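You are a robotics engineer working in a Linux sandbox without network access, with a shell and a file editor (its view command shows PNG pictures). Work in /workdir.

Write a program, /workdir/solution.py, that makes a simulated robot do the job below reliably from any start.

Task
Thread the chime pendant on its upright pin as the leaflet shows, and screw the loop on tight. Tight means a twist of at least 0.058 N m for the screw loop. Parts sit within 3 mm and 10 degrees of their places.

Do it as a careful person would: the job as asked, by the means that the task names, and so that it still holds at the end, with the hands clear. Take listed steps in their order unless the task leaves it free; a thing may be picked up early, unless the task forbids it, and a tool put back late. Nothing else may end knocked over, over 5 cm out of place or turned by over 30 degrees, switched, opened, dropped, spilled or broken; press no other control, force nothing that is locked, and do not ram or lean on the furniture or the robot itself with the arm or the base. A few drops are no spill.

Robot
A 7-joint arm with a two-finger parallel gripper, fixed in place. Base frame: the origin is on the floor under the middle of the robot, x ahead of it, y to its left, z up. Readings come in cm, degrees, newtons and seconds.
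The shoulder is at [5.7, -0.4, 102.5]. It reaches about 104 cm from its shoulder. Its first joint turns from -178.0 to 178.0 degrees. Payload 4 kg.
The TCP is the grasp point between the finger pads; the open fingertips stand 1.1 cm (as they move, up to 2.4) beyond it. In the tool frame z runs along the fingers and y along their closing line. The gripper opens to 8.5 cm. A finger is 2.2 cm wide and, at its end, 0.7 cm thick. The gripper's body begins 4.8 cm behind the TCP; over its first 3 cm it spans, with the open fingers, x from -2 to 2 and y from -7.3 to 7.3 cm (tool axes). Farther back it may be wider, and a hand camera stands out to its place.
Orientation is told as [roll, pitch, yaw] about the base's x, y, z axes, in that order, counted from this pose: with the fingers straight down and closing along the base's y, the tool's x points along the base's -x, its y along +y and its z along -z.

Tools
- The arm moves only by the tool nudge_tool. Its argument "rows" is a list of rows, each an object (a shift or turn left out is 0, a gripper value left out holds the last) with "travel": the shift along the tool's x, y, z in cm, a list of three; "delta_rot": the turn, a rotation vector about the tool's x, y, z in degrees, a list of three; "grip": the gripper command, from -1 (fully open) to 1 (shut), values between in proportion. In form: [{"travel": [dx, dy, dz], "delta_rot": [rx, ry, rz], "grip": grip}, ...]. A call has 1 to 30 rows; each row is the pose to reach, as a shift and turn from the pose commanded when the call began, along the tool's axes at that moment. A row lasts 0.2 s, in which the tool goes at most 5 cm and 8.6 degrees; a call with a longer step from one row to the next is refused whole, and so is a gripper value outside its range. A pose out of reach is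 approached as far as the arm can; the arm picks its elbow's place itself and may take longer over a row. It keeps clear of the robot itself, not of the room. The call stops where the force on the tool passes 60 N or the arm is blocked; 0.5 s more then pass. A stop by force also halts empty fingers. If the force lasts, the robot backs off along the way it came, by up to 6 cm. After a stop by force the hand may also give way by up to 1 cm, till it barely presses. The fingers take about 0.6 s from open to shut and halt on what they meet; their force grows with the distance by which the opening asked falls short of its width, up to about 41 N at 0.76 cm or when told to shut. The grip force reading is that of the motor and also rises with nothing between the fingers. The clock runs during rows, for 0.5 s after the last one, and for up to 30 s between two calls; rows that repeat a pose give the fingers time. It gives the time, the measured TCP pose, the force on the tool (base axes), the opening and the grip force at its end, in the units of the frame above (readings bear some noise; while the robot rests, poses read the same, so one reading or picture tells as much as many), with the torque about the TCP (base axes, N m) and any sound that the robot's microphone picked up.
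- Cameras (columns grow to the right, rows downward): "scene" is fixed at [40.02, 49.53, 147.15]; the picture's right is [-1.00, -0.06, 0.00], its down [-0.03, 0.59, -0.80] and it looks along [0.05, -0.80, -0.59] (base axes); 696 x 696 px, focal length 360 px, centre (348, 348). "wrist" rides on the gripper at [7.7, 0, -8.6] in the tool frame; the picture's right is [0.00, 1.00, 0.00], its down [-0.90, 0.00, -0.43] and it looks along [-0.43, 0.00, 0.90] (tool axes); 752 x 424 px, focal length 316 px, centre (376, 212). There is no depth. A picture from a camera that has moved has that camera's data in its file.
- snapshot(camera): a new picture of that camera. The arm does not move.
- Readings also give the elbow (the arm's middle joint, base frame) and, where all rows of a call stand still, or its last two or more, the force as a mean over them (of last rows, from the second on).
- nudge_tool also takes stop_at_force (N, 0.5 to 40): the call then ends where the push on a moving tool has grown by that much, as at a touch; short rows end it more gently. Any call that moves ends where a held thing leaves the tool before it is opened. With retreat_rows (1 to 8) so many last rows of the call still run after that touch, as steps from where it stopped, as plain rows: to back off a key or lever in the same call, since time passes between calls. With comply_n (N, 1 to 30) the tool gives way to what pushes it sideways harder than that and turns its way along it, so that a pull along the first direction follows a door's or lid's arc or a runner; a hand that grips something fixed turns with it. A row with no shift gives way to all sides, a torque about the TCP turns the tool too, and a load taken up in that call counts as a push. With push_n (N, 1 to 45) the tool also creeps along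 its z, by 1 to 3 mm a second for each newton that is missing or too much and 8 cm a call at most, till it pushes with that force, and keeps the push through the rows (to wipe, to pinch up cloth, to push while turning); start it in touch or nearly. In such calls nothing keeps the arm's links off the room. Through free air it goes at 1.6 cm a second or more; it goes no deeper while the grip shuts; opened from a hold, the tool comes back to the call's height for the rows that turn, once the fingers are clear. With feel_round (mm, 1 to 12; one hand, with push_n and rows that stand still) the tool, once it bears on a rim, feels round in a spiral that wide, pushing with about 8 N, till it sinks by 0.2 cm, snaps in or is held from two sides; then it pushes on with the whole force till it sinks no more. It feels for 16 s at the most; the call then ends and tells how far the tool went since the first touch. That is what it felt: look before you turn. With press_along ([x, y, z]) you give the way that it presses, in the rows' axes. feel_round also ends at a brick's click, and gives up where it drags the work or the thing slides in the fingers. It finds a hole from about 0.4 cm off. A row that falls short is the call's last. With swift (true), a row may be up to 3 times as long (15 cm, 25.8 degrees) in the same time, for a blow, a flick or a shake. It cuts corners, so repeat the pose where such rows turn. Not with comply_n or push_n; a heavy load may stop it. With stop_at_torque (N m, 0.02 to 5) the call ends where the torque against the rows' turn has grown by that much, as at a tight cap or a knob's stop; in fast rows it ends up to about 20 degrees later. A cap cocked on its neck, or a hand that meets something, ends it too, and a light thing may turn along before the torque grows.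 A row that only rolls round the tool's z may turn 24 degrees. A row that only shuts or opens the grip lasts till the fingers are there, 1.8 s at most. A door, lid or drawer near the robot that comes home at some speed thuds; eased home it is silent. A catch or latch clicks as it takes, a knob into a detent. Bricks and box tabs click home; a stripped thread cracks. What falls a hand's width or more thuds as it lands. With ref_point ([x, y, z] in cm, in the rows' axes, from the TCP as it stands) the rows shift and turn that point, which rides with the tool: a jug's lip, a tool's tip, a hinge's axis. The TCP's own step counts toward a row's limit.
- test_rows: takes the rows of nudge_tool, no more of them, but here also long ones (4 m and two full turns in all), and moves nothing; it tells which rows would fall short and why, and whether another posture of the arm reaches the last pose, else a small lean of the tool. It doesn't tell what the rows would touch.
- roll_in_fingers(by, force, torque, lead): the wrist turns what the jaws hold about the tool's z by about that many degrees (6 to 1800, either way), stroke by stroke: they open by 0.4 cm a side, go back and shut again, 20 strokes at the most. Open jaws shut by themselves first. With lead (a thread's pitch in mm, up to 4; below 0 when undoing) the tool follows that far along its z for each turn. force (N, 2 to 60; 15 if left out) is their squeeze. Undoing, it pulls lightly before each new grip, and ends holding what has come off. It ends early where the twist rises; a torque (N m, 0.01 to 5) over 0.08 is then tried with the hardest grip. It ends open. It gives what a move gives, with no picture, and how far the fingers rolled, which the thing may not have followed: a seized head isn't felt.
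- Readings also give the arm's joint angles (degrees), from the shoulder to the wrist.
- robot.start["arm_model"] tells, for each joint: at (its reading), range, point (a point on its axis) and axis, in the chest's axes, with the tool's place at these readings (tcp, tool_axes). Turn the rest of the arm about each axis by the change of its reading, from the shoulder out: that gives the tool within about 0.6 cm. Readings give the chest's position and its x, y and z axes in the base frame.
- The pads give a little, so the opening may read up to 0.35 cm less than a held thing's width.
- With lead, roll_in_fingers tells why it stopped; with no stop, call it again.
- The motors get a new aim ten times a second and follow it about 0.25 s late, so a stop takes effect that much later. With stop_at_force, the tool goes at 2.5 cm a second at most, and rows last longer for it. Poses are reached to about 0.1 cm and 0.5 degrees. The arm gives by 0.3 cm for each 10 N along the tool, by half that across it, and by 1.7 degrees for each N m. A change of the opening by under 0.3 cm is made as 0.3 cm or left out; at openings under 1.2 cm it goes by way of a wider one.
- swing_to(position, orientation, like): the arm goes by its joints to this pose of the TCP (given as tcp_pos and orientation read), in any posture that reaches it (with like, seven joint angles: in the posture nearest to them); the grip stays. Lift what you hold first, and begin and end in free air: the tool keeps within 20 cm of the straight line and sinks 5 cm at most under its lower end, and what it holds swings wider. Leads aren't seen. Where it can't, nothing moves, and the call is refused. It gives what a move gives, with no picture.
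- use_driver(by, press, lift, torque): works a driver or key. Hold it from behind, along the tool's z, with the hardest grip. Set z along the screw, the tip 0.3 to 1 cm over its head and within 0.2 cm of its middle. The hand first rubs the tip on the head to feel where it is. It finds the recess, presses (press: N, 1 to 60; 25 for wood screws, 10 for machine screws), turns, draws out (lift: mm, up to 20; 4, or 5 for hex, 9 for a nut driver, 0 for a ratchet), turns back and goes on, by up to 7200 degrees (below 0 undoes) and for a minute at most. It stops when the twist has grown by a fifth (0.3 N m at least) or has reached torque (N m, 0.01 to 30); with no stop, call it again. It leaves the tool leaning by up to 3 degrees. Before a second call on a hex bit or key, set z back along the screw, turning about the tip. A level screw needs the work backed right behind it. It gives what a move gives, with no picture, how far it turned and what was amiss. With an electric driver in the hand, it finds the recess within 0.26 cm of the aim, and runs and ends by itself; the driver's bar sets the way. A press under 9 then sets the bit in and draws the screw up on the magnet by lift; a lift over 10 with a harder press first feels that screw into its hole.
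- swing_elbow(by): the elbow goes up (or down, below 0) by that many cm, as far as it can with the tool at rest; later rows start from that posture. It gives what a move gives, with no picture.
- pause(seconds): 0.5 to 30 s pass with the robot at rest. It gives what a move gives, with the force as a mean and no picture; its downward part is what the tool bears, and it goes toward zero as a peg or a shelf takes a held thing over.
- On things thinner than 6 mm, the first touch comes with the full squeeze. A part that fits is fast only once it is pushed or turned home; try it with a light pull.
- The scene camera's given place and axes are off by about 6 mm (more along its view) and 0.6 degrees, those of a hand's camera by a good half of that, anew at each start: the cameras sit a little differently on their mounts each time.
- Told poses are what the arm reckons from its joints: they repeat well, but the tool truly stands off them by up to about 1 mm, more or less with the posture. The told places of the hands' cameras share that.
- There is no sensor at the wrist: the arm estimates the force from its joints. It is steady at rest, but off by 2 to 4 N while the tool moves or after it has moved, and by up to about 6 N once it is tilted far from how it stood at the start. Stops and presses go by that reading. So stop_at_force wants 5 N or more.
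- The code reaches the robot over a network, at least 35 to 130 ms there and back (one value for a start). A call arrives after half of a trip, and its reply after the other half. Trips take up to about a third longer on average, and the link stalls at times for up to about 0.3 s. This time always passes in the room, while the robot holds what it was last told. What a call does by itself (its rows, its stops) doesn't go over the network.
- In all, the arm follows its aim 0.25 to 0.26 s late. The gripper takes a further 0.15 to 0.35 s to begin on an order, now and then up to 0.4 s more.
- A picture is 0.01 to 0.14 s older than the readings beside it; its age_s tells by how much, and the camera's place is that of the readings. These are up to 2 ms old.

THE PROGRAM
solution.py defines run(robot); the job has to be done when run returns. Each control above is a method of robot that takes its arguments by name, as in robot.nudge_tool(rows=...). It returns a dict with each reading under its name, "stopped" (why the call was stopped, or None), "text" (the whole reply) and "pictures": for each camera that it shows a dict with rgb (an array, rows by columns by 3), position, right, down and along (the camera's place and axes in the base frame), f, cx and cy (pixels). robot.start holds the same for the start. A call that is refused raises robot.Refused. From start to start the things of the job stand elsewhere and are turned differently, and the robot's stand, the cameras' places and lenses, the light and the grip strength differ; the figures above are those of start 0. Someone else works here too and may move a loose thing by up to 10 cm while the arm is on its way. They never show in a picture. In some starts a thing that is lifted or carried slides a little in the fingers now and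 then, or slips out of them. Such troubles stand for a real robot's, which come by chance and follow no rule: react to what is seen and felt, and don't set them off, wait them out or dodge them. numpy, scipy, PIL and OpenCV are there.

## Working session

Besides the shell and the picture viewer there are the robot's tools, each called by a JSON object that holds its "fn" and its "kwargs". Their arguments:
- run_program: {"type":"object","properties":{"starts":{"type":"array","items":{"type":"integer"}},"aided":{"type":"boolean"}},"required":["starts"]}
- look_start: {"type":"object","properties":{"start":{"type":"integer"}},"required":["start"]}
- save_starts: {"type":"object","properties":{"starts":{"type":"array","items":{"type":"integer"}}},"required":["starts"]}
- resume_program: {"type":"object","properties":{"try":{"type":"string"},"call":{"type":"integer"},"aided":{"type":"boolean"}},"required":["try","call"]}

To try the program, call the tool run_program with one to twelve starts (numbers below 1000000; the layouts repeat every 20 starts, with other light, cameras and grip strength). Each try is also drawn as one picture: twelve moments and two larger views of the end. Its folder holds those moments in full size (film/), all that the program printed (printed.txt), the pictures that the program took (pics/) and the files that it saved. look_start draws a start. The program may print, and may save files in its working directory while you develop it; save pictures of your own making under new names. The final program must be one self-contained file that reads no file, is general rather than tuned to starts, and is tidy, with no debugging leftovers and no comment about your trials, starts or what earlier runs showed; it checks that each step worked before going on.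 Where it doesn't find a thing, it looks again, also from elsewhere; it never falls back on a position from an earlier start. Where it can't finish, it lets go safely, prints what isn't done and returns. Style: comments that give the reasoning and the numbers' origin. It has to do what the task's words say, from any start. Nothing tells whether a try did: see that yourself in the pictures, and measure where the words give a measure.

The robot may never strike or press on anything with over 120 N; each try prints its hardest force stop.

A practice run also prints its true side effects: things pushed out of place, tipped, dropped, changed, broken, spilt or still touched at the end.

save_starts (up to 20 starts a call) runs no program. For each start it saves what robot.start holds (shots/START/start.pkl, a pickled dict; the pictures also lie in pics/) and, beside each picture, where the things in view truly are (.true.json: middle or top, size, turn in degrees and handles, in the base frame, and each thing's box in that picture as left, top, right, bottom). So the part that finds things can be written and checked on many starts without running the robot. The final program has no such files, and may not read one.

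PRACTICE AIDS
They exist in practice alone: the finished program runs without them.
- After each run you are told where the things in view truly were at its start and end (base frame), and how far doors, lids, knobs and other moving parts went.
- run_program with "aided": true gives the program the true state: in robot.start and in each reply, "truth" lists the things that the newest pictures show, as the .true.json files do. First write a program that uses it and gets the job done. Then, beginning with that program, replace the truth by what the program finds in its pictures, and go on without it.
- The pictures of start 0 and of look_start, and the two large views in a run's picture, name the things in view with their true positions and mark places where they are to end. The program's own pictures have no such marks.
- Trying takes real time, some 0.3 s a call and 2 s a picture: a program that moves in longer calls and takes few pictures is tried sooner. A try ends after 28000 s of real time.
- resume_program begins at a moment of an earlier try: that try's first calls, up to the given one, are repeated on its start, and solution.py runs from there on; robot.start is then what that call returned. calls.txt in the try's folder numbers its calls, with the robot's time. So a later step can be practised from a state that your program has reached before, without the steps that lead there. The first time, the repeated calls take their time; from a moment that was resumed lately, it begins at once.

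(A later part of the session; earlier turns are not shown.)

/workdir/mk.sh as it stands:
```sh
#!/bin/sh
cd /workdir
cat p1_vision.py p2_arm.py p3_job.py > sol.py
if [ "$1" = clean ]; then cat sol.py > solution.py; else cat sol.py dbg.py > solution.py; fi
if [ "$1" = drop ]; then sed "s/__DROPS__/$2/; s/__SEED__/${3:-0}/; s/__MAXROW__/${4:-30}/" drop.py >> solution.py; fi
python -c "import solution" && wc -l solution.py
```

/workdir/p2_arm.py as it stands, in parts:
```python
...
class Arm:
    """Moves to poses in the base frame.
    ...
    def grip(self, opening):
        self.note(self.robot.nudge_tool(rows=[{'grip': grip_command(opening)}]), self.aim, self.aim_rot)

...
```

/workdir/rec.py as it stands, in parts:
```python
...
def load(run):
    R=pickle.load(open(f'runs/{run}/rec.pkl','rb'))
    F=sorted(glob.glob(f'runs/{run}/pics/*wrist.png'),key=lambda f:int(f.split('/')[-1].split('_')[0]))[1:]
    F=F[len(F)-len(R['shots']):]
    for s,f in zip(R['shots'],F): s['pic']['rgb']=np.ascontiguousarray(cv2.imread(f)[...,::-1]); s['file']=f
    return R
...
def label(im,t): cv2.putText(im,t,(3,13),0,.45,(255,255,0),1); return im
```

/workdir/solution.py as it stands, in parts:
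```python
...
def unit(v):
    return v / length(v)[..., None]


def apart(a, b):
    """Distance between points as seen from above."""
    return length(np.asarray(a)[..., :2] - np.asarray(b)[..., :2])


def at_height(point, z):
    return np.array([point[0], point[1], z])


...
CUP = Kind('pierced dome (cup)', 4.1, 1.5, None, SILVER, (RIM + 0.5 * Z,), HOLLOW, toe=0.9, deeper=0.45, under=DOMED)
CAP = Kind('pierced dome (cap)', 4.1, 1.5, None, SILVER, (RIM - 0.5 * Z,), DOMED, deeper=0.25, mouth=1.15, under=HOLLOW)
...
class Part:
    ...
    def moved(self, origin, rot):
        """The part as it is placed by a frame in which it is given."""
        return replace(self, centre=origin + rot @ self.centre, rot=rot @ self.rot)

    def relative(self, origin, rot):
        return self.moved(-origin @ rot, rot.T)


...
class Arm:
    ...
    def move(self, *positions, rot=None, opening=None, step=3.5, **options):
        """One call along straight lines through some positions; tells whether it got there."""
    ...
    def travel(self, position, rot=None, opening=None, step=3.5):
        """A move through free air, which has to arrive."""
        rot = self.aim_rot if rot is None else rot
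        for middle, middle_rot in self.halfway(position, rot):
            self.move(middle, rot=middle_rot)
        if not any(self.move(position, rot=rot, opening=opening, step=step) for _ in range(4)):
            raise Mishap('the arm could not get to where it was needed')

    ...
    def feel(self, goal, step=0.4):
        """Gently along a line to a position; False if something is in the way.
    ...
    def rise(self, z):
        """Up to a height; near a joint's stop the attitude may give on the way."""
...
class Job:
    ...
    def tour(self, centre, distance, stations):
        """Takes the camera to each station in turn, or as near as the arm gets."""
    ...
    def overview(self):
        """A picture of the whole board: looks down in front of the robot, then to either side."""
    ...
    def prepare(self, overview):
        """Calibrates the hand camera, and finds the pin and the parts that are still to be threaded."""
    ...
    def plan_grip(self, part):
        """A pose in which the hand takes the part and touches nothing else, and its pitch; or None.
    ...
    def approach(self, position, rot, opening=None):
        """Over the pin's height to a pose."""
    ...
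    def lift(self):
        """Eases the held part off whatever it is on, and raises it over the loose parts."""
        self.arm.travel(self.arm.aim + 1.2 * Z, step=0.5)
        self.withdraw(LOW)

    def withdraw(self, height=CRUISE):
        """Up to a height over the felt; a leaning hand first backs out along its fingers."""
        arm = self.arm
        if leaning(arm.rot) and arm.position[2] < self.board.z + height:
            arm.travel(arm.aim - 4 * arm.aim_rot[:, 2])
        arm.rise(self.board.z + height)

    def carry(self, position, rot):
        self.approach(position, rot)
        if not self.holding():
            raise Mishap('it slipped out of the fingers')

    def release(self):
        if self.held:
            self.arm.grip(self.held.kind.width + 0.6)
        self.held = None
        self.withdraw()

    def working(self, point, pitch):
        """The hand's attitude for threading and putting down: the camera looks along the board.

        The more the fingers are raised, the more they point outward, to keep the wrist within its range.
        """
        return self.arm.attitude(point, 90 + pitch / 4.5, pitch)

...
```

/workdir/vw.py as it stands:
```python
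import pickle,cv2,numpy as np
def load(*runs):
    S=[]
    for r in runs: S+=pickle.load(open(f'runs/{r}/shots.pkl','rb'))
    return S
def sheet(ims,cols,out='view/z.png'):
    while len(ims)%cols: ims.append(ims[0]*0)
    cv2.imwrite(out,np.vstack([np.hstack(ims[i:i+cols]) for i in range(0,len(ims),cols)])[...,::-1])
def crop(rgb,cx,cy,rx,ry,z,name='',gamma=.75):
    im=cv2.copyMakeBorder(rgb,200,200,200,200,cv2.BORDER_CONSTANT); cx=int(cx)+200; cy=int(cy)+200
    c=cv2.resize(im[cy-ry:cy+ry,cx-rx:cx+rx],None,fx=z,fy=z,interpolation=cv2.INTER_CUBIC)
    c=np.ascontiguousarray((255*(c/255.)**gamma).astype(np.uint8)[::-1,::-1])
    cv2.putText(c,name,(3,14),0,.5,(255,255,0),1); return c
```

```bash
cd /workdir; sed -n 330,620p p1_vision.py
```

```text
        curve = hull(view.pixel(part.centre + body @ (part.rot if kind.under else rot).T))
        pixels.append(curve)
        normals.append(outward(curve) * solid / len(curve))
    for style, radius, height, weight in rings:
        curve = view.pixel(part.centre + circle(radius, height, 48 if radius > 1 else 16) @ rot.T)
        out = outward(curve)
        if style == 'wire':    # two edges; with the blur they lie 0.08 to either side
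            half = 0.082 * view.f / length(sight)
            pixels += [curve + half * out, curve - half * out]
            normals += [out * weight / len(curve) / 2, -out * weight / len(curve) / 2]
        else:    # seen edge-on, a ring closes up
            pixels.append(curve)
            normals.append(out * (weight if style == 'disc' else -weight) * min(1, 2 * abs(facing)) / len(curve))
    return np.vstack(pixels), np.vstack(normals)


def agreement(part, views, shifts=np.zeros((1, 3))):
    """How well the pictures' edges follow the part's outline, for each small shift of it."""
    total = 0
    for view in views:
        pixels, normals = outline(part, view)
        moved = view.pixel(part.centre + shifts) - view.pixel(part.centre)
        total = total - (view.edges(part.kind.tint, pixels + moved[:, None]) * normals).sum((1, 2))
    return total / len(views)


def best_shift(part, views, shifts):
    scores = agreement(part, views, shifts)
    return replace(part, centre=part.centre + shifts[scores.argmax()], score=scores.max())


def polish(part, views, ways, axes=()):
    """The best pose nearby, shifting along `ways` and turning about its own `axes` only."""
    ways, axes = np.reshape(ways, (-1, 3)), np.reshape(axes, (-1, 3))
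    count = len(ways) + len(axes)

    def posed(x):    # one unit moves the outline by about a pixel
        return replace(part, centre=part.centre + 0.05 * x[:len(ways)] @ ways,
                       rot=part.rot @ turn(x[len(ways):] @ axes, 6 / part.kind.width))

    best = minimize(lambda x: -agreement(posed(x), views)[0], np.zeros(count), method='Nelder-Mead',
                    options=dict(initial_simplex=np.vstack([np.zeros(count), np.eye(count)]),
                                 xatol=0.05, fatol=1e-3))
    return replace(posed(best.x), score=-best.fun)


def fit(part, views, ways, reach, axes=()):
    """Search within `reach` along some directions, then polish."""
    step = 0.06 if len(ways) < 3 else 0.1
    return polish(best_shift(part, views, lattice(*[(way, reach, step) for way in ways])), views, ways, axes)


def by_hole(ball, view):
    """The ball turned as its hole shows; its outline is too round to tell that.

    The hole is a small dark spot. It scores 0.3 to 1, the shade between highlights about 0.1.
    """
    rots = Rotation.from_euler('yz', list(itertools.product(range(0, 91, 3), range(0, 360, 3))), True).as_matrix()
    size = int(0.9 * view.f / length(view.eye - ball.centre)) | 1
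    dark = cv2.morphologyEx(np.log(view.rgb[..., :2].sum(2) + 20), cv2.MORPH_BLACKHAT,
                            cv2.getStructuringElement(cv2.MORPH_ELLIPSE, (size, size)))
    facing = rots[:, :, 2] @ unit(view.eye - ball.centre)
    hole = np.vstack([circle(0.07, 0.6, 4), circle(0.16, 0.6, 8)])
    pixels = view.pixel(ball.centre + np.sign(facing)[:, None, None] * (hole @ rots.transpose(0, 2, 1)))
    scores = np.minimum(np.abs(facing), 0.5) * cv2.remap(dark, np.float32(pixels), None, cv2.INTER_LINEAR).mean(1)
    best = scores.argmax()
    return replace(ball, rot=rots[best] * ([1, 1, 1] if facing[best] > 0 else [1, -1, -1]), score=scores[best])


# ------------------------------------------------------------------ finding things

def grid(centre, half, step):
    """A level square grid of points."""
    line = np.arange(-half, half + step / 2, step)
    return centre + line[:, None, None] * X + line[None, :, None] * Y


def blend(plans):
    """The mean of several views' plans; 0 where none shows the place."""
    return np.nansum(plans, 0) / np.maximum(np.isfinite(plans).sum(0), 1)


@dataclass
class Board:
    centre: np.ndarray    # on the felt
    yaw: float            # of its short axis, which points away from the robot
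    balance: np.ndarray   # colour gains that give the felt its daylight colour

    @property
    def z(self):
        return self.centre[2]

    def local(self, points):
        return (points - self.centre) @ turn(Z, self.yaw)

    def margin(self, points):
        """How far points lie inside the board's edge."""
        return (np.array(BOARD_SIZE) / 2 - np.abs(self.local(points)[..., :2])).min(-1)

    def ground(self, points):
        """The height of what a thing would rest on at some points: block, felt or table."""
        on_block = np.abs(self.local(points)[..., :2]).max(-1) < BLOCK_SIZE / 2
        return self.z + np.select([on_block, self.margin(points) > 0], [BLOCK_TOP, 0], TABLE_TOP)


def find_board(view):
    """The green felt of the bead board, or None if it isn't wholly in view.

    Its outline is cast onto a level plane; the known size then gives the distance.
    """
    smooth = cv2.blur(view.rgb, (5, 5)) + 1
    green = smooth[..., 1] / np.sqrt(smooth[..., 0] * smooth[..., 2])    # hardly minds warm or cold light
    green[smooth[..., 1] > 1.3 * smooth[..., 0] + 10] = 0    # turquoise, which may lie at the felt's edge
    for level in (1.03, 1.05, 1.015, 1.07, 1.0, 1.09):    # grey gives about 0.99, the felt 0.08 more
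        mask = cv2.morphologyEx(np.uint8(green > level), cv2.MORPH_OPEN, np.ones((5, 5)))
        for contour in cv2.findContours(mask, cv2.RETR_EXTERNAL, cv2.CHAIN_APPROX_SIMPLE)[0]:
            pixels = contour[:, 0]
            if cv2.contourArea(contour) < 8000 or pixels.min() < 2 or (pixels + 2 >= mask.shape[::-1]).any():
                continue
            rays = view.ray(pixels)
            flat = np.float32(rays[:, :2] / -rays[:, 2:])
            middle, size, yaw = cv2.minAreaRect(flat)
            depth = FELT_SIZE[1] / max(size)
            if abs(min(size) * depth - FELT_SIZE[0]) < 1.2 and cv2.contourArea(flat) > 0.85 * np.prod(size):
                inside = cv2.fillPoly(np.zeros_like(mask), [contour], 1)
                colour = np.median(smooth[inside > 0], axis=0)
                balance = FELT_COLOUR * colour.mean() / colour
                if balance.max() < 1.5 * balance.min():    # a colour cast is milder; brown wood needs 2
                    return Board(view.eye + depth * np.array([*middle, -1]),
                                 (yaw + (90 if size[0] > size[1] else 0) + 90) % 180 - 90, balance)
    return None


def showing(views, point, radius):
    """The six nearest views that show all of a ball of that radius about a point."""
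    views = [v for v in views if v.shows(point, radius * v.f / length(v.eye - point))]
    return sorted(views, key=lambda v: length(v.eye - point))[:6]


def find_leaflet(features, board):
    """Points all over the leaflet, which leans back behind the board; its print gives most features there."""
    x, y, z = board.local(features).T
    on = (x > BOARD_SIZE[0] / 2) & (x < 25) & (np.abs(y) < BOARD_SIZE[1] / 2) & (z > 1)
    if on.sum() < 20:
        return np.empty((0, 3))
    plane = least_squares(lambda p: (p[0] + p[1] * y + p[2] * z - x)[on], [10, 0, 0.5], loss='cauchy', f_scale=0.2).x
    y, z = np.mgrid[y[on].min() - 2:y[on].max() + 2:0.7, TABLE_TOP:22:0.7].reshape(2, -1)
    return board.centre + np.c_[plane[0] + plane[1] * y + plane[2] * z, y, z] @ turn(Z, -board.yaw)


def find_pin(views, board):
    """The pin's tip, from the views that show it against the felt; against paper it looks dark."""
    def behind(view):
        return guess + (guess - view.eye) * PIN_TOP / (view.eye[2] - guess[2])

    guess = board.centre + PIN_TOP * Z
    views = showing([v for v in views if board.margin(behind(v)) > 1], guess, 0)
    if len(views) < 2:
        return None
    tip = fit(Part(PIN_TIP, guess, np.eye(3)), views, (X, Y), 0.8)
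    return tip if tip.score > 0.4 else None    # it is only three pixels wide from here


def colour_spots(kind, views, board):
    """The places on and around the board that stand out most by a kind's colour."""
    step = 0.2
    points = grid(board.centre, 34, step)
    points[..., 2] = board.ground(points) + (POST_TOP + kind.height) / 2
    plans = []
    for view in views:
        hue, saturation, value = cv2.split(cv2.cvtColor(view.rgb, cv2.COLOR_RGB2HSV))
        light = value / (cv2.medianBlur(np.uint8(np.minimum(value, 255)), 61) + np.float32(5))    # against the surroundings
        if kind.hue is None:
            colour = np.clip(light - 1.1, 0, 0.5) * (saturation < 0.25)
        else:
            off = (hue - kind.hue + 180) % 360 - 180
            colour = np.exp(-(off / 13) ** 2) * np.clip(saturation - 0.2, 0, 0.3) * np.minimum(light, 1.5)
        plans.append(view.plan(np.float32(colour), points))
    colour, cells = blend(plans), kind.width / step
    if kind is BAND:    # its colour peaks in its middle when summed around a circle; that of its wooden bar doesn't
        ring = np.abs(length(grid(0 * Z, 2.4, step)) - 2.05) < 0.3
        colour, cells = cv2.filter2D(colour, -1, ring / ring.sum()), cells / 4
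    amount = cv2.GaussianBlur(colour, (0, 0), 0.45 * cells) - cv2.GaussianBlur(colour, (0, 0), 0.9 * cells)
    peaks = (amount == cv2.dilate(amount, np.ones((int(cells) | 1,) * 2))) & (amount > 0.003)
    # The leaflet stands close behind the board, so little room is searched on that side.
    peaks &= (board.margin(points) > -10) & (board.local(points)[..., 0] < BOARD_SIZE[0] / 2 + 1)
    spots = points[peaks][np.argsort(-amount[peaks])]
    return [*spots[board.margin(spots) > 0][:12], *spots[board.margin(spots) <= 0][:4]]


def stances(kind, fallen):
    """The ways in which a part may stand, or also lie once it has fallen."""
    tilts = [0]
    if fallen:
        tilts += [15, 30, 50, 150, 165, 180] if kind.under else [15, 30, 45] if kind is BAND else [45, 90]
    spins = range(0, 180, 30) if kind is LOOP else [0]
    return [turn(Z, way) @ turn(Y, tilt) @ turn(Z, spin) for tilt in tilts
            for way in (range(0, 360, 30) if tilt % 180 else [0]) for spin in spins]


def has_colour(part, views):
    """Whether the pictures show the kind's colour just inside the part's outline."""
    samples = []
    for view in views:
        pixels, normals = outline(part, view)
        inside = np.float32([pixels - 2 * unit(normals)])
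        samples.append(cv2.remap(view.rgb, inside, None, cv2.INTER_LINEAR))
    hue, saturation, _ = cv2.cvtColor(np.median(np.hstack(samples), 1, keepdims=True), cv2.COLOR_RGB2HSV)[0, 0]
    if part.kind.hue is None:
        return saturation < 0.2
    return saturation > 0.2 and abs((hue - part.kind.hue + 180) % 360 - 180) < 12    # gold to carnelian is 24


def examine(kind, views, spot, fallen):
    """The best fit of a kind of part near a spot, or None if there is no such part."""
    views = showing(views, spot, kind.width / 2)
    if len(views) < 2:
        return None
    reach = 1.2 if kind.wide else 0.6
    shifts = lattice((X, reach, 0.12), (Y, reach, 0.12), (Z, 1.8 if fallen else 0.75, 0.15))
    tries = sorted((best_shift(Part(kind, spot, rot), views, shifts) for rot in stances(kind, fallen)),
                   key=lambda p: -p.score)[:3]
    axes = ([X, Y] if fallen else []) + ([Z] if kind is LOOP else [])
    part = max((polish(p, views, (X, Y, Z), axes) for p in tries), key=lambda p: p.score)
    if part.tilt > 90 and kind.symmetric:
        part.rot = part.rot * [1, -1, -1]
    return part if part.score > CLEAR and has_colour(part, views) else None


def find_parts(kinds, views, board, known, fallen=False):
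    """A part for each of the kinds, as far as they are found, apart from the known things."""
    def free(kind, spot, others):    # a small outline may fit on a wide part, but not the other way round
        return all(length(spot - p.centre) > 0.4 * (kind.width + p.kind.width)
                   for p in others if p.kind.wide or not kind.wide)

    def unhidden(spot):    # the views in which no known thing stands before it
        return [v for v in views if not any(p.hides(spot, v.eye) for p in known)]

    def genuine(part):    # a thing's own outline fits it best
        rivals = [examine(kind, unhidden(part.centre), part.centre, fallen and kind is not POST)
                  for kind in LOOK_ALIKES if part.kind in LOOK_ALIKES and kind is not part.kind]
        return all(p.score < part.score or apart(p.centre, part.centre) > 0.6 for p in rivals if p)

    fits = [examine(kind, unhidden(spot), spot, fallen) for kind in dict.fromkeys(kinds)
            for spot in colour_spots(kind, views, board) if free(kind, spot, known)]
    wanted, found = list(kinds), []
    for part in sorted(filter(None, fits), key=lambda p: -p.score):
        if part.kind in wanted and free(part.kind, part.centre, known + found) and genuine(part):
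            wanted.remove(part.kind)
            found.append(part)
    return found


def rested(part, views, board):
    """The part set exactly on what it rests on, since those heights are known better than its own."""
    kind, views = part.kind, showing(views, part.centre, 0)
    if part.upright:
        part = replace(part, rot=turn(Z, part.spin))
    elif kind.wide:
        return part
    levels = np.unique([*board.ground(part.centre + circle(0.5, 0, 8)), board.z + POST_TOP])
    heights = levels + (kind.height if part.upright else kind.width) / 2
    tries = [fit(replace(part, centre=at_height(part.centre, z)), views, (X, Y), 0.4)
             for z in heights if views and abs(z - part.centre[2]) < 0.55]
    return max(tries, key=lambda p: p.score, default=part)


def slide(part, before, after):
    """How far a held part has moved between two views, across the line of sight.

    The camera rides with the hand, so the part's edges should stay at the same pixels.
    """
    border = cv2.convexHull(np.int32(np.round(outline(part, before)[0])))
    mask = cv2.dilate(cv2.fillConvexPoly(np.zeros(before.rgb.shape[:2], np.uint8), border, 1), np.ones((3, 3)))
    pixels = np.argwhere(mask)[:, ::-1]
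    pattern = before.edges(part.kind.tint, pixels[None])[0]
    strong = np.argsort(-length(pattern))[:len(pixels) // 3]
    sight, distance = unit(part.centre - before.eye), length(part.centre - before.eye)
    points = before.eye + before.ray(pixels[strong]) * distance
    across = unit(np.cross(sight, before.rot[:, 0]))    # the jaws allow no shift along their own line
    steps = lattice(([1, 0], 1.0, 0.02), ([0, 1], 0.4, 0.2))
    moved = before.pixel(points + (steps @ [across, sight])[:, None])
    scores = (after.edges(part.kind.tint, moved) * pattern[strong]).sum((1, 2))
    # A bead on the pin, seen behind the held one, matches about as well; so a far shift has to stand out.
    return steps[(scores * np.where(np.abs(steps[:, 0]) < 0.4, 1, 0.6)).argmax(), 0]
```

```bash
cd /workdir; cat rec.py; ls runs | tail -8; ls runs/041_start8; cat tr.py; ls -dt /workdir/* | head; grep -l "flip\|has to be set" runs/*/log.txt | head -30
```

```text
import pickle,glob,cv2,numpy as np
from vw import sheet
np.set_printoptions(suppress=True,linewidth=220,precision=2)
def load(run):
    R=pickle.load(open(f'runs/{run}/rec.pkl','rb'))
    F=sorted(glob.glob(f'runs/{run}/pics/*wrist.png'),key=lambda f:int(f.split('/')[-1].split('_')[0]))[1:]
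    F=F[len(F)-len(R['shots']):]
    for s,f in zip(R['shots'],F): s['pic']['rgb']=np.ascontiguousarray(cv2.imread(f)[...,::-1]); s['file']=f
    return R
def truth_pin(R):
    for s in R['shots']:
        for t in s['truth'] or []:
            if t['name']=='bead board': return np.array(t['centre'][:2])
def face(v,P,half,n=300,gamma=.7):
    d=(P-v.eye)/np.linalg.norm(P-v.eye); a=v.rot[:,0]-d*(d@v.rot[:,0]) if abs(d[2])>.985 else np.cross([0,0,1],d); a=-a/np.linalg.norm(a); b=np.cross(d,a)
    g=(np.arange(n)+.5)/n*2*half-half; Q=P+g[None,:,None]*a+g[:,None,None]*b
    uv=v.pixel(Q).astype(np.float32); im=cv2.remap(v.rgb,uv[...,0],uv[...,1],cv2.INTER_CUBIC)
    im=(255*np.clip(im/max(np.percentile(im,99.5),1),0,1)**gamma).astype(np.uint8)
    def to(px):
        X=v.ray(px); X=v.eye+X*(((P-v.eye)@d)/(X@d))[...,None]-P
        return (np.stack([X@a,X@b],-1)+half)/(2*half)*n-.5
    return np.ascontiguousarray(im),to
def dots(im,uv,col=(0,255,0),r=1):
    for p in uv: cv2.circle(im,tuple(int(round(x*16)) for x in p),r*16,col,-1,cv2.LINE_AA,4)
def label(im,t): cv2.putText(im,t,(3,13),0,.45,(255,255,0),1); return im
040_start1
040_start3
040_start5
040_start6
041_start2
041_start4
041_start7
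041_start8
calls.txt
film
film.png
log.txt
pics
printed.txt
rec.pkl
solution.py
import pickle,sys,numpy as np
from sol import attitude
np.set_printoptions(suppress=True,linewidth=220,precision=2)
R=pickle.load(open(f'runs/{sys.argv[1]}/rec.pkl','rb')); name=sys.argv[2]; a,b=map(int,sys.argv[3:5])
last=None
for i,(n,where,k,r) in enumerate(R['calls'],1):
    if 'tcp_pos' in r and n!='snapshot': last=r
    if not a<=i<=b or n=='test_rows': continue
    T=[t for t in r.get('truth') or [] if name in t['name']]
    p=np.array(last['tcp_pos']); Rm=attitude(*last['orientation'][::-1]); s=''
    if T:
        t=min(T,key=lambda t:np.linalg.norm(t['centre']-p)); s=f"{t['centre']} t{t['tilt']} y{t['yaw']} hand{(t['centre']-p)@Rm}"
    w=where.replace('move<_m<','').split('<')
    print(i,n[:4],'<'.join(w[:2]),*([round(r['t'],1),p,last['orientation'][2],'w',last['width'],round(last['grip_force']),last['force'][2],'STOP' if r['stopped'] else ''] if n!='snapshot' else []),s)
/workdir/runs
/workdir/solution.py
/workdir/sol.py
/workdir/p1_vision.py
/workdir/e10.py
/workdir/e9.py
/workdir/p1_tmp.py
/workdir/u26.py
/workdir/p3_job.py
/workdir/p2_arm.py
runs/020_start15/log.txt
runs/020_start16/log.txt
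runs/020_start17/log.txt
runs/021_start16/log.txt
runs/021_start17/log.txt
runs/022_start12/log.txt
runs/022_start30/log.txt
runs/022_start35/log.txt
runs/023_start41/log.txt
runs/025_start42/log.txt
runs/025_start43/log.txt
runs/026_start17/log.txt
runs/026_start42/log.txt
runs/026_start43/log.txt
runs/027_start46/log.txt
runs/027_start47/log.txt
runs/027_start48/log.txt
runs/027_start49/log.txt
runs/029_start47/log.txt
runs/029_start49/log.txt
runs/030_start108/log.txt
runs/032_start105/log.txt
runs/033_start50/log.txt
runs/033_start51/log.txt
runs/033_start53/log.txt
runs/034_start54/log.txt
runs/039_start116/log.txt
runs/040_start1/log.txt
runs/040_start3/log.txt
runs/040_start5/log.txt
```

```bash
cd /workdir; grep -h -A3 "found pierced dome.* 1[5-8][0-9] \[" runs/0[0-3]*/log.txt runs/040*/log.txt | grep -v short | cut -c1-260 | head -90
```

```text
found pierced dome (cup) [53.08  6.32 92.  ] 180 [ 0.  0. -1.] 1.64
plan 0.3 309 -40 0.75 hover d dome (cup) [-0.01  0.04] 1.25 grip [ 0.59 -0.1   1.84] 0.51 4.03 20 
MISHAP 115 it has to be set down for a better grip
  stop 121 move<_m<travel<approach<carry<put_down<recover<add [54.34, 9.6, 98.92] [0.5, 2.4, 1.1] 3.76 stopped in row 5: the held thing left the tool; the commande
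found pierced dome (cup) [51.81 10.52 91.94] 179 [ 0.01  0.01 -1.  ] 1.38
plan 0.25 61 -40 0.75 hover d dome (cup) [0.09 0.12] 0.72 grip [0.46 0.31 2.04] 0.47 4.07 21 
MISHAP 145 it has to be set down for a better grip
found pierced dome (cup) [55.    9.14 91.9 ] 0 [-0.  0.  1.] 1.47
--
found pierced dome (cup) [45.76 13.57 92.16] 174 [-0.09 -0.06 -0.99] 1.2
plan 0.3 20 -40 0.75 0.0 hover d dome (cup) [-0.03  0.13] 1.39 grip [0.53 0.09 1.55] 0.41 4.07 19 
MISHAP 192 it has to be set down for a better grip
found pierced dome (cup) [50.14 18.56 91.93] 0 [0. 0. 1.] 1.34
```

```bash
cd /workdir; python tr.py 041_start8 "cap" 520 575; python - <<'E'
from rec import *
R=load('041_start8')
print(R.keys(), R['shots'][0].keys())
print([(s['call'] if 'call' in s else None) for s in R['shots']][100:140])
E
```

```text
520 nudg h<overview 803.5 [ 40.97   0.01 120.52] 17.9 w 0.4 0 -0.7  
521 snap picture<overview 
522 nudg h<tour 805.9 [ 52.51  10.8  106.51] 41.3 w 8.53 0 0.0  
523 snap picture<tour 
524 nudg h<tour 808.1 [ 46.02   9.75 106.51] 76.2 w 8.53 0 1.5  
525 snap picture<tour 
526 nudg h<tour 810.5 [ 52.21   4.39 106.45] 41.8 w 8.53 0 0.3  
527 snap picture<tour 
528 nudg h<tour 814.1 [ 45.83   8.44 106.47] 131.4 w 8.53 0 1.9  
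529 snap picture<tour 
532 nudg h<rise 829.9 [ 45.86   8.46 110.5 ] 131.3 w 8.53 0 1.2  
534 nudg h<travel 832.3 [ 52.82   5.08 110.45] 121.4 w 5.33 0 -1.5  
535 nudg h<travel 834.0 [52.73  5.09 97.67] 121.2 w 5.33 0 -1.1  
536 snap picture<view 
537 nudg h<travel 835.3 [51.73  6.8  95.5 ] 121.2 w 5.33 0 -1.1  
538 nudg h<feel 837.4 [51.06  7.88 93.81] 121.2 w 5.33 0 -1.2  
539 nudg h<grip 838.8 [51.06  7.88 93.82] 121.2 w 4.09 19 -1.2  
540 snap picture<view 
541 nudg h<travel 840.5 [51.04  7.88 95.02] 121.2 w 4.09 18 0.1  
542 nudg h<travel 841.9 [52.35  5.7  98.05] 121.2 w 4.09 18 -0.8  
544 nudg h<rise 843.7 [ 52.38   5.7  110.54] 121.2 w 4.09 18 -2.1  
546 nudg h<travel 848.3 [ 49.41  10.06 110.5 ] 118.2 w 4.09 18 2.5  
547 nudg h<travel 850.0 [49.4   9.98 99.04] 118.0 w 4.09 18 2.1  
548 nudg h<feel 852.6 [49.41 10.03 97.46] 118.0 w 4.09 18 2.4  
549 nudg h<grip 853.8 [49.41 10.03 97.47] 117.9 w 4.71 0 2.5  
550 nudg h<travel 855.1 [47.55 13.52 98.2 ] 117.9 w 4.71 0 2.2  
552 nudg h<rise 856.7 [ 47.55  13.52 106.5 ] 117.9 w 4.71 0 1.9  
553 nudg h<overview 858.5 [ 47.53  13.5  120.5 ] 117.9 w 4.71 0 1.3  
554 swin overview<check_board 862.6 [ 42.    -0.01 120.52] 25.2 w 4.71 0 -0.5  
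555 nudg h<overview 863.9 [ 41.03   0.04 120.45] 17.9 w 0.43 0 -0.1  
556 snap picture<overview 
557 nudg h<tour 866.1 [ 52.6    9.77 106.4 ] 40.1 w 8.49 0 0.4  
558 snap picture<tour 
559 nudg h<tour 868.4 [ 46.02   8.82 106.46] 74.9 w 8.49 0 0.1  
560 snap picture<tour 
561 nudg h<tour 870.8 [ 52.1    3.29 106.49] 40.3 w 8.49 0 -0.1  
562 snap picture<tour 
563 nudg h<tour 874.4 [ 45.82   7.6  106.51] 129.9 w 8.49 0 1.2  
564 snap picture<tour 
567 nudg h<rise 889.0 [ 45.76   7.51 110.45] 129.8 w 8.49 0 1.1  
569 nudg h<travel 892.5 [ 47.99   8.52 110.43] -151.8 w 8.49 0 -1.2  
570 nudg h<travel 896.0 [ 50.1    9.55 110.48] -73.2 w 5.27 0 0.8  
571 nudg h<travel 897.8 [50.05  9.48 97.64] -73.2 w 5.27 0 0.9  
572 snap picture<view 
573 nudg h<travel 899.3 [ 49.31  11.98 100.71] -73.2 w 5.27 0 1.7  
575 nudg h<rise 900.7 [ 49.37  11.95 106.48] -73.2 w 5.27 0 -0.4  
dict_keys(['shots', 'calls', 'mount', 'drift', 'board']) dict_keys(['name', 'step', 'pic', 'truth', 'last', 'call', 'file'])
[354, 356, 358, 360, 362, 364, 366, 368, 370, 372, 374, 381, 385, 391, 395, 399, 402, 406, 410, 416, 418, 420, 422, 426, 428, 430, 432, 434, 436, 438, 440, 500, 504, 521, 523, 525, 527, 529, 536, 540]
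```

```bash
cd /workdir; cat dbg.py; cat drop.py; cat res.py; cat vw.py; grep -n "FLIP" p3_v3.py p3_v4.py p3_v5.py p3_v6.py
```

```text
# ---- development recorder
import pickle as _pk, sys as _sys
_run = run
class _Rec:
    def __init__(s, r): s._r = r; s.start = r.start; s.Refused = r.Refused; s.shots = []; s.last = r.start; s.calls = []
    def __getattr__(s, n):
        f = getattr(s._r, n)
        def g(**k):
            r = f(**k); fr = _sys._getframe(1); st = []
            while fr and fr.f_code.co_name != 'run': st.append(fr.f_code.co_name); fr = fr.f_back
            where = '<'.join(x for x in st if not x.startswith('<'))
            if n == 'snapshot':
                s.shots.append(dict(name=where, step=getattr(JOB[0], 'done', None) if JOB else None, pic={a: b for a, b in r['pictures']['wrist'].items() if a != 'rgb'}, truth=r.get('truth'), last={a: b for a, b in s.last.items() if a not in ('pictures', 'truth')}, call=len(s.calls) + 1))
            else:
                s.last = r
                if r.get('stopped'): log('  stop', len(s.calls) + 1, where, r['tcp_pos'], r['force'], r['width'], r['stopped'][:60])
            s.calls.append((n, where, k, {a: b for a, b in r.items() if a != 'pictures'}))
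            return r
        return g
JOB = []
_init = Job.__init__
def _i(self, robot): JOB.append(self); _init(self, robot)
Job.__init__ = _i
_move = Arm.move
def _m(self, *p, **k):
    ok = _move(self, *p, **k)
    if not ok and not self.reply['stopped']: log('  short', len(self.robot.calls), np.round(p[-1], 1), self.position, self.reply['orientation'], self.reply['joint angles'])
    return ok
Arm.move = _m
def run(robot):
    np.set_printoptions(suppress=True, linewidth=200, precision=2)
    rec = _Rec(robot)
    try: _run(rec)
    finally:
        j = JOB[0]
        _pk.dump(dict(shots=rec.shots, calls=rec.calls, mount=getattr(j, 'mount', None), drift=getattr(j, 'drift', None), board=(lambda b: b and (b.centre, b.yaw, b.balance))(getattr(j, 'board', None))), open('rec.pkl', 'wb'))


# ---- deliberate drops for practice
DROPS = __DROPS__
_st = dict(rng=None, dropped=set(), count=None)
_ga = _Rec.__getattr__
def _g(s, n):
    g = _ga(s, n)
    if n != 'nudge_tool': return g
    def h(**k):
        j = JOB[0]; rows = k['rows']
        if j.held is None or j.done not in DROPS or j.done in _st['dropped'] or 'travel' not in rows[0] or 'stop_at_force' in k: return g(**k)
        if _st['rng'] is None: _st['rng'] = np.random.default_rng(int(abs(j.mount).sum() * 1e6) + __SEED__)
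        if _st['count'] is None: _st['count'] = int(_st['rng'].integers(0, __MAXROW__))
        if _st['count'] >= len(rows):
            _st['count'] -= len(rows); return g(**k)
        i = _st['count']; _st['count'] = None; _st['dropped'].add(j.done)
        rows[i] = dict(rows[i], grip=grip_command(j.held.kind.width + 0.5))
        r = dict(g(rows=rows[:i + 4])); r['stopped'] = 'the held thing left the tool'
        log('\nDROP', j.held.kind.name, 'at', np.round(np.array(r['tcp_pos']) - at_height(j.pin.centre, j.board.z), 1))
        j.held = None
        return r
    return h
_Rec.__getattr__ = _g


# ---- resume harness
_i2 = Job.__init__
def _i3(self, robot): _i2(self, robot); self.done = __DONE__
Job.__init__ = _i3
def run2(robot):
    job = Job(robot)
    try:
        job.arm.grip(3); job.arm.rise(job.arm.position[2] + 6)
        job.prepare(job.overview())
        for step in LEAFLET[job.done:__UPTO__]:
            job.add(*step); job.done += 1
        print('ok')
    except (Failure, Mishap) as f: print('FAIL', f)
_run = run2
import pickle,cv2,numpy as np
def load(*runs):
    S=[]
    for r in runs: S+=pickle.load(open(f'runs/{r}/shots.pkl','rb'))
    return S
def sheet(ims,cols,out='view/z.png'):
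    while len(ims)%cols: ims.append(ims[0]*0)
    cv2.imwrite(out,np.vstack([np.hstack(ims[i:i+cols]) for i in range(0,len(ims),cols)])[...,::-1])
def crop(rgb,cx,cy,rx,ry,z,name='',gamma=.75):
    im=cv2.copyMakeBorder(rgb,200,200,200,200,cv2.BORDER_CONSTANT); cx=int(cx)+200; cy=int(cy)+200
    c=cv2.resize(im[cy-ry:cy+ry,cx-rx:cx+rx],None,fx=z,fy=z,interpolation=cv2.INTER_CUBIC)
    c=np.ascontiguousarray((255*(c/255.)**gamma).astype(np.uint8)[::-1,::-1])
    cv2.putText(c,name,(3,14),0,.5,(255,255,0),1); return c
p3_v3.py:9:FLIP = (-40, 80)            # pitches at which a dome is taken and let go so that it falls over
p3_v3.py:177:        for heading, pitch, offset in itertools.product(headings, (0, 12, -12, 25, -25, FLIP[0]), (0, 0.75, -0.75)):
p3_v3.py:185:                fitting = pitch == FLIP[0]
p3_v3.py:228:        self.set_pitch = FLIP[1] if pitch == FLIP[0] and part.tilt > 100 else pitch
p3_v4.py:9:FLIP = (-40, 80)            # pitches at which a dome is taken and let go so that it falls over
p3_v4.py:201:        for heading, pitch, offset in itertools.product(headings, (0, 12, -12, 25, -25, FLIP[0]), (0, 0.75, -0.75)):
p3_v4.py:209:                fitting = pitch == FLIP[0]
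p3_v4.py:253:        self.set_pitch = FLIP[1] if pitch == FLIP[0] and part.overturned else pitch
p3_v5.py:9:FLIP = (-40, 80)            # pitches at which a dome is taken and let go so that it falls over
p3_v5.py:10:PITCHES = (0, 8, -8, 12, -12, 17, -17, 25, -25, FLIP[0])
p3_v5.py:228:                fitting = pitch == FLIP[0]
p3_v5.py:305:        self.set_pitch = FLIP[1] if pitch == FLIP[0] and part.overturned else pitch
p3_v6.py:9:FLIP = (-40, 80)            # pitches at which a dome is taken and let go so that it falls over
p3_v6.py:10:PITCHES = (0, 8, -8, 12, -12, 17, -17, 25, -25, FLIP[0])
p3_v6.py:234:                fitting = pitch == FLIP[0]
p3_v6.py:320:        self.set_pitch = FLIP[1] if pitch == FLIP[0] and part.overturned else pitch
```

```bash
cd /workdir; cat > u27.py <<'E'
from rec import *
import sys
R=load(sys.argv[1]); calls=list(map(int,sys.argv[2:]))
ims=[]
for s in R['shots']:
    if s['call'] in calls:
        im=s['pic']['rgb'][60:424,150:602].copy(); im=(255*(im/255.)**.7).astype(np.uint8)
        ims.append(label(np.ascontiguousarray(im),str(s['call'])))
sheet(ims,3)
E
python u27.py 041_start8 500 504 536 540 572 599; python tr.py 041_start8 "cap" 495 519
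```

```text
496 nudg h<rise 767.4 [ 50.27  -6.49 110.52] -58.7 w 8.53 0 0.5  
498 nudg h<travel 770.2 [ 49.62 -11.46 110.45] -112.9 w 5.33 0 0.5  
499 nudg h<travel 772.0 [ 49.61 -11.43  98.94] -112.8 w 5.33 0 0.8  
500 snap picture<view 
501 nudg h<travel 773.2 [ 49.92 -10.7   96.14] -112.8 w 5.33 0 0.6  
502 nudg h<feel 775.4 [ 50.2  -10.14  94.15] -112.8 w 5.33 0 1.3  
503 nudg h<grip 776.7 [ 50.21 -10.15  94.15] -112.8 w 4.09 18 1.2  
504 snap picture<view 
505 nudg h<travel 778.5 [ 50.2  -10.17  95.34] -112.8 w 4.09 19 0.0  
506 nudg h<travel 779.8 [ 49.66 -11.18  99.21] -112.8 w 4.09 18 0.9  
508 nudg h<rise 781.6 [ 49.63 -11.26 110.49] -112.8 w 4.09 18 0.8  
510 nudg h<travel 784.8 [ 50.08  -0.93 110.46] 176.6 w 4.09 18 -0.1  
511 nudg h<travel 788.0 [ 50.35   9.5  110.5 ] 105.5 w 4.09 18 -0.3  
512 nudg h<travel 790.0 [50.45  9.5  95.82] 104.8 w 4.09 18 0.0  
513 nudg h<feel 792.5 [50.35  9.53 94.26] 104.8 w 4.09 18 0.1  
514 nudg h<grip 793.7 [50.36  9.53 94.27] 104.8 w 4.71 0 0.2  
515 nudg h<travel 795.0 [50.1  10.66 98.16] 104.8 w 4.71 0 0.2  
517 nudg h<rise 796.6 [ 50.06  10.66 106.52] 104.9 w 4.71 0 -0.8  
518 nudg h<overview 798.4 [ 50.03  10.66 120.45] 104.8 w 4.71 0 -0.1  
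519 swin overview<check_board 802.1 [ 42.02  -0.01 120.46] 25.0 w 4.71 0 0.0  
```

View /workdir/view/z.png

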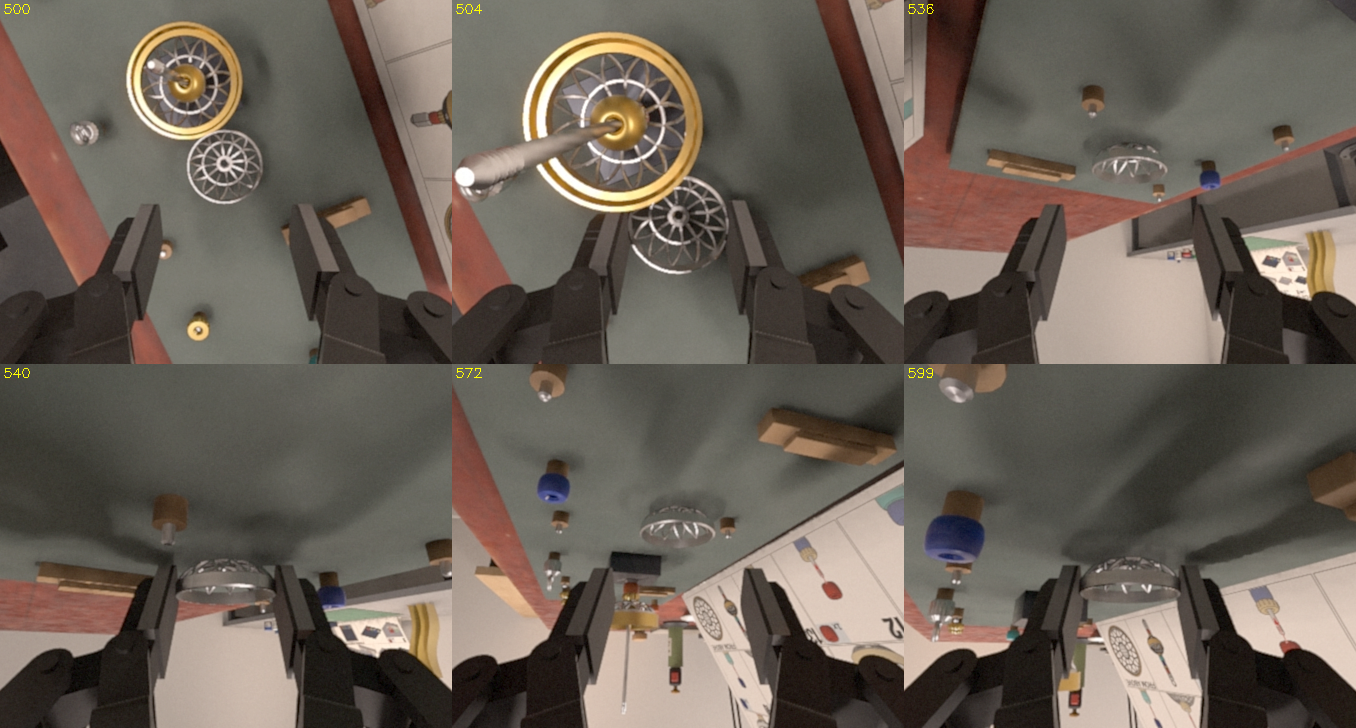

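```bash
cd /workdir; cat > fl.py <<'E'


def run(robot):
    np.set_printoptions(suppress=True, linewidth=200, precision=2)
    arm = Arm(robot)
    def tell(tag):
        r = robot.snapshot(camera='wrist'); r2 = robot.snapshot(camera='scene')
        for t in (r.get('truth') or []) + (r2.get('truth') or []):
            if 'dome' in t['name']: print(tag, t['name'], t['centre'], t['tilt'], t['yaw'])
    print(arm.position, arm.reply['orientation'], arm.opening)
    tell('before')
    MODE = __MODE__
    if MODE == 0:
        arm.grip(8.5)
    robot.pause(seconds=1)
    tell('after')
E
cat p1_vision.py p2_arm.py > solution.py; sed 's/__MODE__/0/' fl.py >> solution.py; head -3 runs/041_start8/calls.txt; sed -n 546,550p runs/041_start8/calls.txt | cut -c1-200
```

```text
1 1.1 s nudge_tool
2 17.5 s swing_to
3 19.4 s nudge_tool
546 848.3 s nudge_tool
547 850.0 s nudge_tool
548 852.6 s nudge_tool
549 853.8 s nudge_tool
550 855.1 s nudge_tool
```

{"fn": "resume_program", "kwargs": {"try": "041_start8", "call": 548, "aided": true}}

```text
start 8: the program ran to its end; ended at 856 s after 6 calls; force stops 0; side effects: none; picture: runs/042_start8/film.png
truly, at the start (base frame, cm): carnelian bead middle [45.0, 3.0, 92.3], turned -90.0 degrees; fluted spacer middle [45.0, -13.0, 92.1], turned -90.0 degrees; pierced dome middle [54.5, 5.0, 92.6], turned -90.0 degrees; chime ball middle [45.0, 13.5, 92.6], turned -90.0 degrees; gilt band middle [54.5, 13.5, 92.3], turned -90.0 degrees; pierced dome middle [54.5, -15.0, 92.6], turned -90.0 degrees; fluted spacer middle [45.0, -18.2, 92.1], turned -90.0 degrees; turquoise bead middle [50.9, -23.5, 92.4], turned -90.0 degrees; lapis bead middle [45.0, 8.2, 92.3], turned -90.0 degrees; fluted spacer middle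 [45.0, -23.5, 92.1], turned -90.0 degrees; carnelian bead middle [56.7, -23.5, 92.3], turned -90.0 degrees; screw loop middle [44.3, -5.0, 93.0], turned -90.0 degrees; pendant pin middle [50.5, -5.0, 96.8], turned -90.0 degrees; bead board middle [50.5, -5.0, 91.4], turned -90.0 degrees; pendant leaflet middle [69.5, -4.2, 102.0], turned -90.0 degrees
truly, at the end (base frame, cm): carnelian bead middle [50.5, -5.0, 93.6], turned 67.0 degrees; fluted spacer middle [50.5, -5.0, 94.3], turned -119.0 degrees; pierced dome middle [50.5, -5.0, 95.3], turned -57.0 degrees; chime ball middle [50.5, -5.0, 95.7], turned -85.0 degrees; gilt band middle [50.5, -5.0, 96.2], turned -146.0 degrees; pierced dome middle [51.7, 5.5, 91.9], turned -75.0 degrees; fluted spacer middle [45.0, -18.2, 92.1], turned -90.0 degrees; turquoise bead middle [50.9, -23.5, 92.4], turned -90.0 degrees; lapis bead middle [45.0, 8.2, 92.3], turned -90.0 degrees; fluted spacer middle [45.0, -23.5, 92.1], turned -90.0 degrees; carnelian bead middle [56.7, -23.5, 92.3], turned -90.0 degrees; screw loop middle [44.3, -5.0, 93.0], turned -90.0 degrees; pendant pin middle [50.5, -5.0, 96.8], turned -90.0 degrees; bead board middle [50.5, -5.0, 91.4], turned -90.0 degrees; pendant leaflet middle [69.5, -4.2, 102.0], turned -90.0 degrees; medium doming die middle [71.0, 22.0, 92.6], turned -90.0 degrees
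[49.41 10.04 97.46] [0.0, 80.1, 118.0] 4.09
before pierced dome [50.5, -5.0, 95.3] 180 -57.0
before pierced dome [50.4, 8.1, 97.3] 60 176.0
before pierced dome [50.5, -5.0, 95.3] 180 -57.0
before pierced dome [50.4, 8.1, 97.4] 60 176.0
after pierced dome [50.5, -5.0, 95.3] 180 -57.0
after pierced dome [51.7, 5.5, 91.9] 180 -75.0
after pierced dome [50.5, -5.0, 95.3] 180 -57.0
after pierced dome [51.7, 5.5, 91.9] 180 -75.0
```

```bash
cd /workdir; cat > fl.py <<'E'


def run2(robot):
    job = Job(robot); job.done = 5; arm = job.arm
    arm.grip(5); arm.rise(arm.position[2] + 12)
    job.prepare(job.overview())
    board = job.board
    def dome():
        for p in job.tour(board.centre + 10 * Y, 30, [(0, 30, 0, 0)]): pass
        r = robot.snapshot(camera='wrist')
        t = max((t for t in r['truth'] if 'dome' in t['name']), key=lambda t: apart(t['centre'], job.pin.centre))
        return np.array(t['centre']), t['tilt']
    job.loose = [p for p in job.loose if not p.kind.wide]
    for pitch, extra, back in __MODES__:
        for attempt in range(3):
            c, tilt = dome()
            kind = CAP if tilt > 90 else CUP
            part = Part(kind, c, np.diag([1., -1, -1]))
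            position, rot, p = job.plan_grip(part)
            job.approach(position - 5 * rot[:, 2], rot, 5.3); arm.travel(position - 2 * rot[:, 2]); arm.feel(position); arm.grip(3.8)
            job.held = part.relative(arm.position, rot)
            use = pitch if kind is CAP else 80
            spot = board.centre + 13 * Y
            rot = job.working(spot, use)
            hp = job.held.moved(0 * Z, rot)
            corners = [(-7.5, 0, -7.3), (-7, 0, -31)]
            position = at_height(spot - hp.centre, board.z - min(hp.bottom - 0.05, (corners @ rot[2]).min() - 0.12) + (extra if kind is CAP else 0))
            job.lift(); job.carry(position + 1.5 * Z, rot); ok = arm.feel(position, step=0.2)
            fall = arm.position[2] + hp.bottom - board.z
            if back and kind is CAP:
                way = -unit(at_height(rot[:, 2], 0))
                arm.travel(arm.aim - 3 * way)
                arm.move(arm.aim + back * 4 * way, step=back, opening=6)
                job.held = None; job.withdraw()
            else: job.release()
            c2, t2 = dome()
            print(kind.name, p, use, extra, back, ok, 'fall', round(fall, 1), '->', (c2 - spot).round(1), t2)
            if kind is CAP: break
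_run = run2
E
./mk.sh; sed 's/__MODES__/[(62,0,0),(68,-0.9,0),(72,-0.9,0),(90,0,0),(100,0,0),(110,0,0),(70,0,3),(80,0,3)]/' fl.py >> solution.py
```

```text
1459 solution.py
```

{"fn": "resume_program", "kwargs": {"try": "041_start8", "call": 548, "aided": true}}

```text
start 8: the program ran to its end; ended at 1327 s after 311 calls; force stops 0; side effects: none; picture: runs/043_start8/film.png
truly, at the start (base frame, cm): carnelian bead middle [45.0, 3.0, 92.3], turned -90.0 degrees; fluted spacer middle [45.0, -13.0, 92.1], turned -90.0 degrees; pierced dome middle [54.5, 5.0, 92.6], turned -90.0 degrees; chime ball middle [45.0, 13.5, 92.6], turned -90.0 degrees; gilt band middle [54.5, 13.5, 92.3], turned -90.0 degrees; pierced dome middle [54.5, -15.0, 92.6], turned -90.0 degrees; fluted spacer middle [45.0, -18.2, 92.1], turned -90.0 degrees; turquoise bead middle [50.9, -23.5, 92.4], turned -90.0 degrees; lapis bead middle [45.0, 8.2, 92.3], turned -90.0 degrees; fluted spacer middle [45.0, -23.5, 92.1], turned -90.0 degrees; carnelian bead middle [56.7, -23.5, 92.3], turned -90.0 degrees; screw loop middle [44.3, -5.0, 93.0], turned -90.0 degrees; pendant pin middle [50.5, -5.0, 96.8], turned -90.0 degrees; bead board middle [50.5, -5.0, 91.4], turned -90.0 degrees; pendant leaflet middle [69.5, -4.2, 102.0], turned -90.0 degrees
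truly, at the end (base frame, cm): fluted spacer middle [50.5, -5.0, 94.3], turned -119.0 degrees; pierced dome middle [50.5, -5.0, 95.3], turned -57.0 degrees; chime ball middle [50.5, -5.0, 95.7], turned -85.0 degrees; gilt band middle [50.5, -5.0, 96.2], turned -146.0 degrees; pierced dome middle [51.1, 6.9, 91.9], turned 34.0 degrees; turquoise bead middle [50.9, -23.5, 92.4], turned -90.0 degrees; lapis bead middle [45.0, 8.2, 92.3], turned -90.0 degrees; fluted spacer middle [45.0, -23.5, 92.1], turned -90.0 degrees; screw loop middle [44.3, -5.0, 93.0], turned -90.0 degrees; pendant pin middle [50.5, -5.0, 96.8], turned -90.0 degrees; bead board middle [50.5, -5.0, 91.4], turned -90.0 degrees; pendant leaflet middle [69.5, -4.2, 102.0], turned -90.0 degrees; medium doming die middle [71.0, 22.0, 92.6], turned -90.0 degrees; binding wire spool middle [71.0, -27.5, 92.5], turned -90.0 degrees
pierced dome (cap) -40 62 0 0 True fall 0.3 -> [ 0.9 -2.2  0.7] 180
pierced dome (cap) -40 68 -0.9 0 True fall 0.6 -> [ 0.9 -2.3  0.7] 180
pierced dome (cap) -40 72 -0.9 0 True fall 1.4 -> [ 1.  -2.2  0.7] 180
pierced dome (cap) -40 90 0 0 True fall 5.8 -> [-0.9  1.6  0.7] 0
pierced dome (cup) -40 80 0 0 True fall 4.3 -> [-2.9  5.1  0.7] 0
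pierced dome (cup) -40 80 0 0 True fall 4.2 -> [-2.6  5.3  0.7] 0
pierced dome (cup) -40 80 0 0 True fall 4.2 -> [-0.5  1.   0.7] 180
pierced dome (cap) -40 110 0 0 True fall 16.6 -> [-1.9  2.5  0.7] 0
pierced dome (cup) -40 80 0 3 True fall 4.2 -> [-0.5  0.9  0.7] 180
pierced dome (cap) -40 70 0 3 True fall 2.0 -> [ 0.9 -1.8  0.7] 180
pierced dome (cap) -40 80 0 3 True fall 3.9 -> [ 0.6 -1.1  0.7] 180
```

```bash
cd /workdir; sed -i 's/use = pitch if kind is CAP else 80/use = pitch if kind is CAP else 58/' fl.py
./mk.sh; sed 's/__MODES__/[(90,0,0),(95,0,0),(90,0,0),(95,0,0),(90,0.5,0),(95,0.5,0),(87,0,0)]/' fl.py >> solution.py
```

```text
1459 solution.py
```

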